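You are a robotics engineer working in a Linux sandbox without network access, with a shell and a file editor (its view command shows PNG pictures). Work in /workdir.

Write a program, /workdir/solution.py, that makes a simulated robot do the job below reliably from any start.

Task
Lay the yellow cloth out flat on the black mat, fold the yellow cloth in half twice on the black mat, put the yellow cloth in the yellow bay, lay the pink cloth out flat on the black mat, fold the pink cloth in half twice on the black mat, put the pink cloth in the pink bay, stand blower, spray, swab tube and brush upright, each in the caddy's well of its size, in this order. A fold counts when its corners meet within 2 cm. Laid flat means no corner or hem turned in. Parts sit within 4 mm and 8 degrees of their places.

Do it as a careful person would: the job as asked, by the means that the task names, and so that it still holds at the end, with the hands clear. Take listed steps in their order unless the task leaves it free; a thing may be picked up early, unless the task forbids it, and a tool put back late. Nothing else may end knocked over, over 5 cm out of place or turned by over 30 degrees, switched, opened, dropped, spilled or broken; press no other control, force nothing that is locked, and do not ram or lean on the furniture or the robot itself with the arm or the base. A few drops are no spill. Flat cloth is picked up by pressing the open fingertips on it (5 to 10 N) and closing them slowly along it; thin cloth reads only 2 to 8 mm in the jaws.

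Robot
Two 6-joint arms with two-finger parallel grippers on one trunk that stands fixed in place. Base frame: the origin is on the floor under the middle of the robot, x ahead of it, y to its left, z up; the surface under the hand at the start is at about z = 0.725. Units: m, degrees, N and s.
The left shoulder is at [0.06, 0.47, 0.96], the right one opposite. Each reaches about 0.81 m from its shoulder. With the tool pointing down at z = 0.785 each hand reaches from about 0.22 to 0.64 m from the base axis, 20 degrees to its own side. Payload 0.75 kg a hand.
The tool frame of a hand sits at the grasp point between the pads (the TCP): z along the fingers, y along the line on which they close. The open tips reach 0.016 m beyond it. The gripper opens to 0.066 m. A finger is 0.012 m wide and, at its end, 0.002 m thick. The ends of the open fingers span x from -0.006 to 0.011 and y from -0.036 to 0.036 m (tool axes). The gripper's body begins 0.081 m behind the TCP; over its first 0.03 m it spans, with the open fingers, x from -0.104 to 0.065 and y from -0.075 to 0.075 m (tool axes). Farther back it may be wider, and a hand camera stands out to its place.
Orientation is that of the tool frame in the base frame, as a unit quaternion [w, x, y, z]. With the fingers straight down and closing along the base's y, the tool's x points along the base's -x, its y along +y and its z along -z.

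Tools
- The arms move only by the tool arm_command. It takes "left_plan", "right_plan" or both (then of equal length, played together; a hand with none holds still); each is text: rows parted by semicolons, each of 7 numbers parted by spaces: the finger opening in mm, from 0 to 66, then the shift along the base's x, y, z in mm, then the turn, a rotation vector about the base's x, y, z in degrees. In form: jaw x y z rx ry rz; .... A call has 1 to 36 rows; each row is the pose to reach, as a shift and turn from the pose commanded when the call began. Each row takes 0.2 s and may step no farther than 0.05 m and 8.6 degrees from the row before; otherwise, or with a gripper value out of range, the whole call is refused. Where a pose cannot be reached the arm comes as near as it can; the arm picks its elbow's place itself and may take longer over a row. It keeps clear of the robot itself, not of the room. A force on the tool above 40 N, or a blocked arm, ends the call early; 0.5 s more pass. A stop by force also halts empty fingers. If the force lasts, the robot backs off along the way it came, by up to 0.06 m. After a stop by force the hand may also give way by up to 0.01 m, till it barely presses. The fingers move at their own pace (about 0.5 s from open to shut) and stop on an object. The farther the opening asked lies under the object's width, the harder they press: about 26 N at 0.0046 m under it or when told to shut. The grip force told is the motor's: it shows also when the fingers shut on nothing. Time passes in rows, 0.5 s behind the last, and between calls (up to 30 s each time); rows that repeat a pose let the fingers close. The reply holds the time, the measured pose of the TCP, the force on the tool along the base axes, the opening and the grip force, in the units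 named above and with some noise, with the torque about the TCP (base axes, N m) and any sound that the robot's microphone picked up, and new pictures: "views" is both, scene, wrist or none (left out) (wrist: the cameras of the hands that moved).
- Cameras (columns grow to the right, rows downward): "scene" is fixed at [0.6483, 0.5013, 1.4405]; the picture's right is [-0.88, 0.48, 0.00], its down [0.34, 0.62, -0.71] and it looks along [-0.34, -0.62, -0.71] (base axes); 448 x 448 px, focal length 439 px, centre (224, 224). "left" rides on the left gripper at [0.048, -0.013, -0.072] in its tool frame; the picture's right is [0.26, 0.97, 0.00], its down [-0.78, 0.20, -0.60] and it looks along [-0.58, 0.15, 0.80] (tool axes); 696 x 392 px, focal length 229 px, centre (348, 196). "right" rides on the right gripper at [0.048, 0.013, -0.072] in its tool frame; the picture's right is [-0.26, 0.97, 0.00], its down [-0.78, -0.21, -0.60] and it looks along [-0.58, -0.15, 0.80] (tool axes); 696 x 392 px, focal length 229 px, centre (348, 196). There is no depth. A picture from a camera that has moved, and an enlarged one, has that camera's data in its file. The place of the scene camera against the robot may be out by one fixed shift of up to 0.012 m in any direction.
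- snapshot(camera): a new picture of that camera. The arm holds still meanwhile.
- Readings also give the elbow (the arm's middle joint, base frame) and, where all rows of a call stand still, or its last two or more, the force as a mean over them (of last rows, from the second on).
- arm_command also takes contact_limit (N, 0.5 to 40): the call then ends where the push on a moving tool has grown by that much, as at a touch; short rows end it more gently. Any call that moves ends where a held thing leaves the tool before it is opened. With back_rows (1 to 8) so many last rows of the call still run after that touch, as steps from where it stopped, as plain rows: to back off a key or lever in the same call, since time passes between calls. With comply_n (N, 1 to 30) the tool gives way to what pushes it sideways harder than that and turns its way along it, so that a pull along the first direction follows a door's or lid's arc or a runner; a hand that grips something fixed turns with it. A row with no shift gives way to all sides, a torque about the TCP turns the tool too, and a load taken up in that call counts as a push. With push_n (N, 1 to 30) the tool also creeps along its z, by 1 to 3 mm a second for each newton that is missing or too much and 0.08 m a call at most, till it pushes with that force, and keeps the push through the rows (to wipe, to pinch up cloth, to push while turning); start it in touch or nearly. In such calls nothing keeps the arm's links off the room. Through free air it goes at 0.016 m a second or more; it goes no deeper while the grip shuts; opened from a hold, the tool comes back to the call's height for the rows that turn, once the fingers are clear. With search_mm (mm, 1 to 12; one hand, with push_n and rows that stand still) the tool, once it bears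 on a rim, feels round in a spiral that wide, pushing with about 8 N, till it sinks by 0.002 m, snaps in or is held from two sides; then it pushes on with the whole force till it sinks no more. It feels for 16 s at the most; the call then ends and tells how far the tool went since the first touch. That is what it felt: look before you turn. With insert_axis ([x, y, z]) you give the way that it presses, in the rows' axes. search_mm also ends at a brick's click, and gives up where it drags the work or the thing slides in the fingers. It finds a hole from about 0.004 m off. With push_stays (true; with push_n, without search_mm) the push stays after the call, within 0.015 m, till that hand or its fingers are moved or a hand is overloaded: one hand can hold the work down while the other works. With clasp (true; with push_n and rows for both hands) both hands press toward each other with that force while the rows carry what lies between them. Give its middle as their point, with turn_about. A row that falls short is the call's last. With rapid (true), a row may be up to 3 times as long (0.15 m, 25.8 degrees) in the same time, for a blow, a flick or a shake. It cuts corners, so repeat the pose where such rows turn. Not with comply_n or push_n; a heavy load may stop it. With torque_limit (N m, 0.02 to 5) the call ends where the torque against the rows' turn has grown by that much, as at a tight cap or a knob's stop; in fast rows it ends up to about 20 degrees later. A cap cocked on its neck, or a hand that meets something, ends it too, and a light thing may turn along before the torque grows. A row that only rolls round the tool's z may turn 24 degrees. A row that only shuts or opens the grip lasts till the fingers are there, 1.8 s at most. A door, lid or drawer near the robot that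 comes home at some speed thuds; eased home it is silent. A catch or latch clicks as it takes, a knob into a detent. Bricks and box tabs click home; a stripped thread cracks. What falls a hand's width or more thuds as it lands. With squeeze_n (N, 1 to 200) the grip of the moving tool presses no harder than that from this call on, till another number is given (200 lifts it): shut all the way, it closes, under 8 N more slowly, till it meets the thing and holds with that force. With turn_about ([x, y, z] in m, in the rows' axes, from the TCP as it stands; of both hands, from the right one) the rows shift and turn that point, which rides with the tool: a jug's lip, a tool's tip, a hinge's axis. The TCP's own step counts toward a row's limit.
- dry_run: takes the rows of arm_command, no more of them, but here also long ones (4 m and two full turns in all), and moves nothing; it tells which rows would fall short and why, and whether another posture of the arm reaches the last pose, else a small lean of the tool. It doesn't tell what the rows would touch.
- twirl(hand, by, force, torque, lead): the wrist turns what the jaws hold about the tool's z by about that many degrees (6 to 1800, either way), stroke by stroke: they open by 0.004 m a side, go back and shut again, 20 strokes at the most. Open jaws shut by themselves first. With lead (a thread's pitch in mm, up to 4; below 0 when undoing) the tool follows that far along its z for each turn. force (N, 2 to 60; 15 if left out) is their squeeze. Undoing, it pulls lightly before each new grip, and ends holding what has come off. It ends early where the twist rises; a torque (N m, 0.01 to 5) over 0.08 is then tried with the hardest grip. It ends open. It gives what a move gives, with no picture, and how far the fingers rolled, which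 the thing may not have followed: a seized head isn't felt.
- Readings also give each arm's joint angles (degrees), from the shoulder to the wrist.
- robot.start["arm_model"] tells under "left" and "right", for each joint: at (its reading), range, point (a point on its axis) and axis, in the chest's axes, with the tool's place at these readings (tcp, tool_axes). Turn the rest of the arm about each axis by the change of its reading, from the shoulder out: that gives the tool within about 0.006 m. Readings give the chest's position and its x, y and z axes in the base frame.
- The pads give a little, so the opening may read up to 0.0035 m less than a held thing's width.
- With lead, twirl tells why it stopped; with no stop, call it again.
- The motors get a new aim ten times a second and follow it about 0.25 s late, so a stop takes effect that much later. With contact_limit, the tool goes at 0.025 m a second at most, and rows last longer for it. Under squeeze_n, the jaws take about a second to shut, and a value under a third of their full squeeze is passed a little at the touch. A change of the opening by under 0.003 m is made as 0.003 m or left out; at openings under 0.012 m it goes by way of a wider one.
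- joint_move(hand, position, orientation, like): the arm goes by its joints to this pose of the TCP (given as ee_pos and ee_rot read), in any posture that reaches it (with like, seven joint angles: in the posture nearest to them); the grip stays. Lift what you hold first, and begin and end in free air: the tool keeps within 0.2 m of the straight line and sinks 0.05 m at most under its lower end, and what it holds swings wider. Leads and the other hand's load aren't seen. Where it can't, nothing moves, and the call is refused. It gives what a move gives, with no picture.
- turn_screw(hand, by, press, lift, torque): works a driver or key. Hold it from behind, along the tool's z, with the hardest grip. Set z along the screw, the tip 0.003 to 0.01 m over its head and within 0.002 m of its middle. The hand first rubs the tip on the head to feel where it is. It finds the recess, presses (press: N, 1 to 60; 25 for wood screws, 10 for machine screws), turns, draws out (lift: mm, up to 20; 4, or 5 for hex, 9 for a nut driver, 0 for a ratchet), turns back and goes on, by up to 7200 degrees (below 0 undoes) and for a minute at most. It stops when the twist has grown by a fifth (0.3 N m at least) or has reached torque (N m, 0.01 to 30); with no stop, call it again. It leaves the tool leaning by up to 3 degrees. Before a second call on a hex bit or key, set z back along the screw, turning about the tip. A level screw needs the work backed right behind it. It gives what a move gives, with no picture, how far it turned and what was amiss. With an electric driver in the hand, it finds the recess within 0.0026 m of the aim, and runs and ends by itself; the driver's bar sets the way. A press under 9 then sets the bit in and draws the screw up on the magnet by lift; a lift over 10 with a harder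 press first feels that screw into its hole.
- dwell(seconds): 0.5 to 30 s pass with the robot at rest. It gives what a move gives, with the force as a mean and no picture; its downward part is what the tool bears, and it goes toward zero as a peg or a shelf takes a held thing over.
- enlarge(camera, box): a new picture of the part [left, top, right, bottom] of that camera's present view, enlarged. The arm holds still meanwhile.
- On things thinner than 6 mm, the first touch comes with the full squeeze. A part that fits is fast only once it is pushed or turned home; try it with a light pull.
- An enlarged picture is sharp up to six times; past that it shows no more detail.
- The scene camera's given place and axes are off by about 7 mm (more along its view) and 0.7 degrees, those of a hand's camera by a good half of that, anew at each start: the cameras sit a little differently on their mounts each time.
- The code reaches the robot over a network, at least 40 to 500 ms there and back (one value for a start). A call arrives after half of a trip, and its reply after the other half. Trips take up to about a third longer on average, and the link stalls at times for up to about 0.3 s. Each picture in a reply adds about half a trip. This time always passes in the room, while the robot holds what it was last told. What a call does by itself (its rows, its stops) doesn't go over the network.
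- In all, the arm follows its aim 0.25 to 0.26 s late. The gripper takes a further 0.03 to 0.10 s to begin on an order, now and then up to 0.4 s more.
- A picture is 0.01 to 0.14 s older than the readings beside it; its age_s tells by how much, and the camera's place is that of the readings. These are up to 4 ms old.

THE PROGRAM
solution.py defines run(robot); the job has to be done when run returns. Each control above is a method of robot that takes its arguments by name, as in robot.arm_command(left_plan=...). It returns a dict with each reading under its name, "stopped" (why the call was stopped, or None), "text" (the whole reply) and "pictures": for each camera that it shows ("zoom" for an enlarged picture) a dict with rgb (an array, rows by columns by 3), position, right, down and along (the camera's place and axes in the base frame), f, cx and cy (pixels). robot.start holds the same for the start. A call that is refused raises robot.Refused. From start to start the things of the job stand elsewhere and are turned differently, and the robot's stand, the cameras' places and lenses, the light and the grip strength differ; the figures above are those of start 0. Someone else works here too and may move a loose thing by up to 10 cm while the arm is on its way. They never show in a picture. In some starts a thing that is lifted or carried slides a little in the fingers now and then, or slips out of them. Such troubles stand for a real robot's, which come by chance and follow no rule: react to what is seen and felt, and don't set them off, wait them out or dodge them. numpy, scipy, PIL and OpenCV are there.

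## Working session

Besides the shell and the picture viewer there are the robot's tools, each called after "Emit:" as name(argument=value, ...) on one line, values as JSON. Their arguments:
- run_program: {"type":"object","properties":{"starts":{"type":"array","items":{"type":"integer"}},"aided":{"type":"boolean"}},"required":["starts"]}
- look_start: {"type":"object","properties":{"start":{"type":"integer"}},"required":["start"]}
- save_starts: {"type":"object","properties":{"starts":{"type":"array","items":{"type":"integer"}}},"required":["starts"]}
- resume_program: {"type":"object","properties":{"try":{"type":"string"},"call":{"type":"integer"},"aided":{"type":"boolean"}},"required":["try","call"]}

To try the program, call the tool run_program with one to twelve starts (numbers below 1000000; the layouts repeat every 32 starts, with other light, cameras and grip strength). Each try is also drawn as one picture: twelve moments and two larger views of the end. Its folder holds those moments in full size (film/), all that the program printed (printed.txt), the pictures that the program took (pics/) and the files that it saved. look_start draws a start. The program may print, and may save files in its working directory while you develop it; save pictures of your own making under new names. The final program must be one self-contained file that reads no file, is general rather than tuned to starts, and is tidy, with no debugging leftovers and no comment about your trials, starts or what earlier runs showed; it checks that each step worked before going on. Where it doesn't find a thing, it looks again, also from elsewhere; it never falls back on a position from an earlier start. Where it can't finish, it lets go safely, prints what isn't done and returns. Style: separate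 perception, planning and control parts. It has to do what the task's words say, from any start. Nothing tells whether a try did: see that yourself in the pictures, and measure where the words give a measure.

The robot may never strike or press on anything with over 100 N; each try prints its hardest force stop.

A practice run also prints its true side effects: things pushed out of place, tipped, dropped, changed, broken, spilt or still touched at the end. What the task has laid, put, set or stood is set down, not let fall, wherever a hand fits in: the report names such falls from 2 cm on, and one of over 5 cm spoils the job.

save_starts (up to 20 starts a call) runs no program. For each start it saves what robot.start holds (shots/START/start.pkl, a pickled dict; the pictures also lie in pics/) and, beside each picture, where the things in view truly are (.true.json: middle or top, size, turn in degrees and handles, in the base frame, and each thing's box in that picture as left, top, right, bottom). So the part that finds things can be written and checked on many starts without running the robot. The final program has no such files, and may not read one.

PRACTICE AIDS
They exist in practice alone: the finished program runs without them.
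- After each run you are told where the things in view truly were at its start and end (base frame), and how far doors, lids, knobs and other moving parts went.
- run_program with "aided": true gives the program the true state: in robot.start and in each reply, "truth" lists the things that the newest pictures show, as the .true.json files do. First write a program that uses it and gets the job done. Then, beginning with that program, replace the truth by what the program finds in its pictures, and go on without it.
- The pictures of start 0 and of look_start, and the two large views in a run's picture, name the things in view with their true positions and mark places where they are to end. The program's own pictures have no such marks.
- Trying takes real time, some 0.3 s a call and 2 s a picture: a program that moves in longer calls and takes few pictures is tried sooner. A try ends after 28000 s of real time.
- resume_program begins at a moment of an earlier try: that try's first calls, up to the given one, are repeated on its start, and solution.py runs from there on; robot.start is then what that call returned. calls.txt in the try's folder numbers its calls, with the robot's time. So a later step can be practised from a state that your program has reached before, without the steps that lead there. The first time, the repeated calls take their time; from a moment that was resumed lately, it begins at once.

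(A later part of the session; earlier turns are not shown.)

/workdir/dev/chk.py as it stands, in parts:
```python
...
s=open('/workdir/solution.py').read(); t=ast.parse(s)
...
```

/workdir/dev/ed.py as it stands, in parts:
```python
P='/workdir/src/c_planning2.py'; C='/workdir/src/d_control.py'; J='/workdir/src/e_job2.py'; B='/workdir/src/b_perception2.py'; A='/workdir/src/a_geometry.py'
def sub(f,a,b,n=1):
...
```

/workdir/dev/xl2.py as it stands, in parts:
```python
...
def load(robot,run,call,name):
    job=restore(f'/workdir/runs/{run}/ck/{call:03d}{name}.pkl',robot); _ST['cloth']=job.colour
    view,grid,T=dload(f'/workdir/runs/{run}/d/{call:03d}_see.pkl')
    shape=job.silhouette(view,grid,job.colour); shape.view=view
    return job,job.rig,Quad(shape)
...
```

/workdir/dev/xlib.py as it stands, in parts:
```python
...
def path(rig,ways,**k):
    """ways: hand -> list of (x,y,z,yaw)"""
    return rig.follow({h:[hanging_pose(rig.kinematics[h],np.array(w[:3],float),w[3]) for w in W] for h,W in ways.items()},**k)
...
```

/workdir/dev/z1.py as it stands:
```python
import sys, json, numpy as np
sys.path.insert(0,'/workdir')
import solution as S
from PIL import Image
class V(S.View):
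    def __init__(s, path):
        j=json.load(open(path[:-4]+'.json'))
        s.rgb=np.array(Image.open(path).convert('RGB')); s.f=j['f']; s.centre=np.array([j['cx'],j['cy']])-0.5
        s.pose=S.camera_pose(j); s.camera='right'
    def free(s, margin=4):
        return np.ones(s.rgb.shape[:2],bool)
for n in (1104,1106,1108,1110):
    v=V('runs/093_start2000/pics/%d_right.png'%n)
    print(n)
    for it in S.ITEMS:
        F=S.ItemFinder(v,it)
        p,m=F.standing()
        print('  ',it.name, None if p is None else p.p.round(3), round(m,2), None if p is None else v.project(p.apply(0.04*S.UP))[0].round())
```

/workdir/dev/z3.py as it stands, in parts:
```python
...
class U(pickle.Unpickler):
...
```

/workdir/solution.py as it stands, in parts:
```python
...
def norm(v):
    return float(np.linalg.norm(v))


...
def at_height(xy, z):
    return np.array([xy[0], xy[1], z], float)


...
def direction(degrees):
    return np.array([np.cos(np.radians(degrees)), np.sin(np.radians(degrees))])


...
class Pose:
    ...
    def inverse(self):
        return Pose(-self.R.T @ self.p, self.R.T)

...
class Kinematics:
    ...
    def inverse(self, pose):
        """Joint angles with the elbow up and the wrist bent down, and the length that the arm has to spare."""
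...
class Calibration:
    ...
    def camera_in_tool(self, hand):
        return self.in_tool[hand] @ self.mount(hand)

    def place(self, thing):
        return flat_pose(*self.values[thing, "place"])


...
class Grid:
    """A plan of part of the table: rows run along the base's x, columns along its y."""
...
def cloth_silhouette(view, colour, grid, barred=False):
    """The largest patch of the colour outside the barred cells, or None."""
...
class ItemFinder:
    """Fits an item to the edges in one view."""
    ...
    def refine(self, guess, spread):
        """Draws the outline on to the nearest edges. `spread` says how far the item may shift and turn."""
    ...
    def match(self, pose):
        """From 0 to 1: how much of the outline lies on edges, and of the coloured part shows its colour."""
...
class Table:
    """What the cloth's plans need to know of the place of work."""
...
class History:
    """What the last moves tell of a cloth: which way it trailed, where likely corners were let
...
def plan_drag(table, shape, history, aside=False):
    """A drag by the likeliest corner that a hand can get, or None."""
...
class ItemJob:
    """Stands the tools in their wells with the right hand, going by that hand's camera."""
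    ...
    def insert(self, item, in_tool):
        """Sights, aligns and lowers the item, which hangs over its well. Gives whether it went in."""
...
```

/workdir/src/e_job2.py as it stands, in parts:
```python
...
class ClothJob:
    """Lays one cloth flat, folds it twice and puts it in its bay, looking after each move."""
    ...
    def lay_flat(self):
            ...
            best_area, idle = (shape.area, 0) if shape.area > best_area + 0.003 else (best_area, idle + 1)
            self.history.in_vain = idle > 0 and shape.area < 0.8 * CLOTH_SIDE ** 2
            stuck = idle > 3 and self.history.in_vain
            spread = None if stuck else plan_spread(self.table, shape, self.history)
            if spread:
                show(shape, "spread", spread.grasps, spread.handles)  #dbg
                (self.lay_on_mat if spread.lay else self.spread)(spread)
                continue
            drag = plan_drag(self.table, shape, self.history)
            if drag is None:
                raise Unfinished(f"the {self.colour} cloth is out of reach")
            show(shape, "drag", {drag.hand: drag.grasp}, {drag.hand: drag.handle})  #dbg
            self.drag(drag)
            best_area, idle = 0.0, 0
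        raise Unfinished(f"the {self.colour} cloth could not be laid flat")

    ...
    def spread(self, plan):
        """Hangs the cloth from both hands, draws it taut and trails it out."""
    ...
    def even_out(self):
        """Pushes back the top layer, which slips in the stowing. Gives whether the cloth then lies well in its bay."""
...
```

View /workdir/dev/l2009.png

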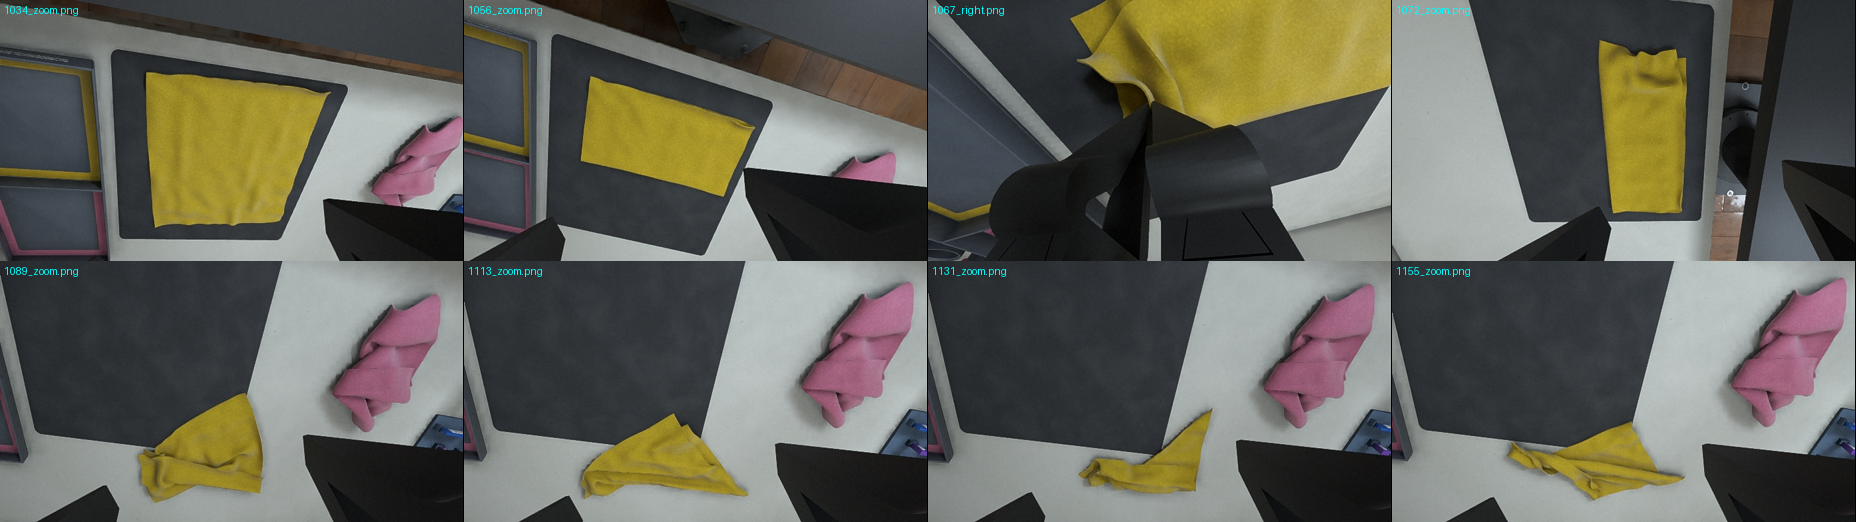

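```bash
cd /workdir; cat > dev/z8.py <<'E'
import sys, json, numpy as np, glob, cv2, time
sys.path.insert(0,'/workdir'); sys.path.insert(0,'/workdir/dev')
import solution as S
from z3 import U
from PIL import Image
exec(open('dev/z1.py').read().split("for n in")[0])
view=U(open(sorted(glob.glob('runs/*/d/*_bay.pkl'))[-1],'rb')).load()[0]
cal=view.calibration; print([k for k in vars(cal)])
kin=cal.kinematics if hasattr(cal,'kinematics') else cal.arms
mat,caddy=cal.place('mat'),cal.place('caddy'); d=np.array([0.40,-0.15,0])-S.at_height(mat.p,0.0)
print(mat.p,caddy.p)
table=S.Table(kin,S.Pose(mat.p+d,mat.R),S.Pose(caddy.p+d,caddy.R),np.zeros((0,2)))
v=V('runs/093_start2009/pics/1155_zoom.png'); v.calibration=cal
sh=S.cloth_silhouette(v,'yellow',S.Grid(np.array([0.35,-0.3]),np.array([0.8,0.25]),0.001)); print(sh.centre,sh.area)
sh.rim[:]=sh.rim
for name,h in (('doubled',S.History(S.direction(180),doubled=True)),('blank',S.History())):
    t=time.time(); p=S.plan_drag(table,sh,h); print(name, p and (p.hand,p.handle.point.round(3)), round(time.time()-t,1))
E
timeout 100 python3 dev/z8.py; grep -n "^def drag_by" -A28 solution.py
```

```text
['kinematics', 'in_tool', 'values']
[ 0.39873868 -0.10765118  0.        ] [ 0.42337552 -0.37814381  0.        ]
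[ 0.57918457 -0.02302465] 0.022272999999999998
doubled ('left', array([0.491, 0.002])) 0.1
blank ('left', array([0.491, 0.002])) 0.1
1548:def drag_by(table, hand, handle, grasp, aside):
1549-    arm, (start, end) = table.arms[hand], drag_ends(table, hand, aside)
1550-    first = radial(arm, grasp.shut.tip) + wrap(grasp.yaw - radial(arm, grasp.shut.tip))
1551-    outward = radial(arm, (start + end) / 2)
1552-    untwisted = wrap(first + heading(start - end) - heading(handle.inward) - outward)
1553-    top = at_height(0.6 * grasp.shut.tip + 0.4 * start, start[2])
1554-    for limit in (120, 80, 40):
1555-        yaw = outward + np.clip(untwisted, -limit, limit)
1556-        halfway = [*top, (first + yaw) / 2]
1557-        rise, lay = ([leaning_into_reach(arm, tip_pose(way[:3], tool_axes(way[3]))) for way in ways] for ways in (
1558-            between([*grasp.shut.tip, first], halfway, 3) + between(halfway, [*start, yaw], 3),
1559-            between([*start, yaw], [*end, yaw], 6)))
1560-        if can_follow(arm, [grasp.shut] + rise + lay):
1561-            return Drag(hand, handle, grasp, rise, lay)
1562-    return None
1563-
1564-
1565-def plan_drag(table, shape, history, aside=False):
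1566-    """A drag by the likeliest corner that a hand can get, or None."""
1567-    handles = sorted(find_handles(shape, history), key=lambda handle: -handle.merit - 3 * norm(handle.point - shape.centre))
1568-    for handle in handles:
1569-        options = [(hand, grasp) for hand in HANDS for grasp in handle_grasps(table, hand, shape, handle, history)]
1570-        for hand, grasp in sorted(options, key=lambda option: option[1].cost)[:5]:
1571-            plan = drag_by(table, hand, handle, grasp, aside)
1572-            if plan:
1573-                return plan
1574-    return None
1575-
1576-
```

```bash
cd /workdir; cat >> dev/z8.py <<'E'
import collections
cnt=collections.Counter(); p0=v.pose
for dx in (-0.01,0,0.01,0.02,0.03):
  for dy in (-0.02,0,0.02):
    v.pose=S.Pose(p0.p+[dx,dy,0],p0.R)
    g=S.Grid(np.array([0.3,-0.3]),np.array([0.8,0.3]),0.001)
    sh=S.cloth_silhouette(v,'yellow',g); table.other_cloth=S.cloth_silhouette(v,'pink',g).rim
    r=tuple(bool(S.plan_drag(table,sh,h)) for h in (S.History(S.direction(180),doubled=True),S.History(S.direction(180)),S.History()))
    cnt[r]+=1; print(dx,dy,r)
print(cnt)
E
timeout 100 python3 dev/z8.py | tail -17
```

```text
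blank ('left', array([0.491, 0.002])) 0.0
-0.01 -0.02 (True, True, True)
-0.01 0 (True, True, True)
-0.01 0.02 (True, True, True)
0 -0.02 (True, True, True)
0 0 (True, True, True)
0 0.02 (True, True, True)
0.01 -0.02 (True, True, True)
0.01 0 (False, True, True)
0.01 0.02 (True, True, True)
0.02 -0.02 (True, True, True)
0.02 0 (True, True, True)
0.02 0.02 (True, True, True)
0.03 -0.02 (True, True, True)
0.03 0 (True, True, True)
0.03 0.02 (True, True, True)
Counter({(True, True, True): 14, (False, True, True): 1})
```

```bash
cd /workdir; python3 - <<'E'
p='src/e_job2.py'; s=open(p).read()
old='''            drag = plan_drag(self.table, shape, self.history)
'''
new='''            drag = plan_drag(self.table, shape, self.history) or plan_drag(self.table, shape, History())
'''
assert s.count(old)==1; open(p,'w').write(s.replace(old,new))
E
python3 dev/build.py final; python3 dev/chk.py; python3 -m py_compile solution.py && echo compiles
cat > dev/z9.py <<'E'
import sys, numpy as np, glob, types
sys.path.insert(0,'/workdir'); sys.path.insert(0,'/workdir/dev')
import solution as S
from z3 import U
from z6 import spread
from multiprocessing import Pool
def bay(f):
    view,grid,truth=U(open(f,'rb')).load(); mid=(grid.low+grid.high)/2
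    name=min((k for k in truth if 'cloth' in k),key=lambda k:np.linalg.norm(np.array(truth[k]['centre'][:2])-mid))
    rig=types.SimpleNamespace(kinematics=view.calibration.kinematics,calibration=view.calibration,nudge=lambda *a:None,survey=lambda *a:(view,None))
    return bool(S.ClothJob(rig,name.split()[0]).even_out()), round(spread(truth[name]))
def ins(f):
    view,pose,well,truth=U(open(f,'rb')).load()
    item=max(S.ITEMS,key=lambda it:S.ItemFinder(view,it).match(S.ItemFinder(view,it).refine(pose,np.array([3,3,4,40,40,0])/1000)))
    tool=view.pose @ view.calibration.camera_in_tool('right').inverse(); out=[]
    for off in (0,0.022,0.07):
        J=S.ItemJob.__new__(S.ItemJob); J.well=well+[off,0]
        J.rig=types.SimpleNamespace(pose=lambda h:tool,aim={'right':tool},shift=lambda *a,**k:None)
        J.close_view=lambda *a:view; J.holds=lambda i:True; J.home_in=lambda t:None; J.lower=lambda t:True
        out.append((J.insert(item,tool.inverse()@pose),round(1000*S.norm(J.well-well))))
    return item.name,out
if __name__=='__main__':
    with Pool(8) as P:
        R=P.map(bay,sorted(glob.glob('runs/09*/d/*_bay.pkl'))); print('bay passed',sorted(r[1] for r in R if r[0]),'rejected',sorted(r[1] for r in R if not r[0]))
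        for r in P.map(ins,sorted(glob.glob('runs/*/d/*_over.pkl'))[-8:]): print(r)
E
timeout 150 python3 dev/z9.py; diff dev/solution_093.py solution.py; grep -nE "#dbg|dbg\(|dsave|dimg|truth|pickle" solution.py | head
```

```text
unused []
2697 lines; longest 148 ; suspicious ['open(', 'open(', 'open(']
compiles
bay passed [8, 12, 13, 16, 17, 20, 20, 46] rejected [10, 10, 12, 12, 12, 13, 13, 14, 14, 15, 16, 17, 18, 18, 18, 21, 24, 24, 31, 32, 45, 54, 55]
('blower', [(True, 1), (True, 1), (False, 1)])
('spray', [(True, 1), (True, 1), (False, 1)])
('swab tube', [(True, 1), (True, 1), (False, 1)])
('brush', [(True, 1), (True, 1), (False, 1)])
('blower', [(True, 1), (True, 1), (False, 1)])
('spray', [(True, 1), (True, 1), (False, 1)])
('swab tube', [(True, 1), (True, 1), (False, 1)])
('brush', [(True, 1), (True, 2), (False, 1)])
688a689,701
> def longest_crease(view, face, z):
>     """The length of the longest sharp edge inside a top face, such as a corner makes that has flipped back."""
>     centre = face.mean(axis=0)
>     grid = Grid(centre - 0.05, centre + 0.05, 0.0005)
>     plan, known = grid.sample(view, np.log(cv2.GaussianBlur(view.rgb.astype(np.float32).sum(axis=2), (0, 0), 0.6) + 10), z)
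>     fine, coarse = (np.array([ndimage.gaussian_filter(plan, blur, order=order) for order in ((1, 0), (0, 1))]) for blur in (1.6, 5))
>     sharpness = np.linalg.norm(fine - coarse, axis=0)
>     inside = np.linalg.norm(grid.points(z)[..., :2] - centre, axis=-1) < 0.042
>     sharp = inside & known & (sharpness > max(0.01, 4 * np.median(sharpness[inside])))
>     boxes = ndimage.find_objects(ndimage.label(ndimage.binary_dilation(sharp, iterations=3))[0])
>     return grid.step * max((np.hypot(*(span.stop - span.start - 6 for span in box)) for box in boxes), default=0.0)
> 
> 
725a739
>         self.crease = np.inf if self.face is None else longest_crease(shape.view, self.face, MAT_Z + 0.005)
728,729c742,743
<         """Whether no layer sticks out, and none is tucked in, which would dent the outline."""
<         return self.face is not None and self.lengths.max() < 0.141 + leeway and self.dent < 0.0043 + leeway / 2
---
>         """Whether no layer sticks out or has flipped back, and none is tucked in, which would dent the outline."""
>         return self.crease < 0.04 and self.lengths.max() < 0.141 + leeway and self.dent < 0.0043 + leeway / 2
732c746
<         """Whether, besides, the top layer is of full size and reaches to the open corner."""
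---
>         """Whether, besides, the top layer is smooth, of full size and reaches to the open corner."""
734c748
<                 and norm(self.corners[3] - self.face[3]) < 0.0195 + leeway)
---
>                 and self.crease < 0.015 + leeway and norm(self.corners[3] - self.face[3]) < 0.0195 + leeway)
1776c1790
< PATIENCE = 5700.0
---
> PATIENCE = 22000.0
2217c2231
<             drag = plan_drag(self.table, shape, self.history)
---
>             drag = plan_drag(self.table, shape, self.history) or plan_drag(self.table, shape, History())
2421c2435
<                 return not strokes and is_whole(face, self.leeway)
---
>                 return not strokes and is_whole(face, self.leeway) and longest_crease(view, face, BAY_Z + 0.0065) < 0.015 + self.leeway
2544c2558,2559
<         """Looks past the held item at its well. Gives the item's pose in the tool's frame, or None."""
---
>         """Looks past the held item at its well. Gives the item's pose in the tool's frame, or None
>         if the item is not recognised or the well is no longer beneath it."""
2548c2563,2568
<         well, clearness = find_well(view, item, self.well, 0.012, view.free(2) & ~Figure(view, item, pose).mask(view.rgb.shape, margin=2))
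---
>         usable = view.free(2) & ~Figure(view, item, pose).mask(view.rgb.shape, margin=2)
>         well, clearness = find_well(view, item, self.well, 0.012, usable)
>         elsewhere, plainness = find_well(view, item, self.well, 0.11, usable)
>         if plainness > max(0.3, clearness) and norm(elsewhere - well) > 0.004:
>             self.well = elsewhere
>             return None
2586c2606
<         rig, hand = self.rig, self.HAND
---
>         rig, hand, surveyed = self.rig, self.HAND, self.well
2587a2608,2609
>             if norm(self.well - surveyed) > 0.035:
>                 return False
```

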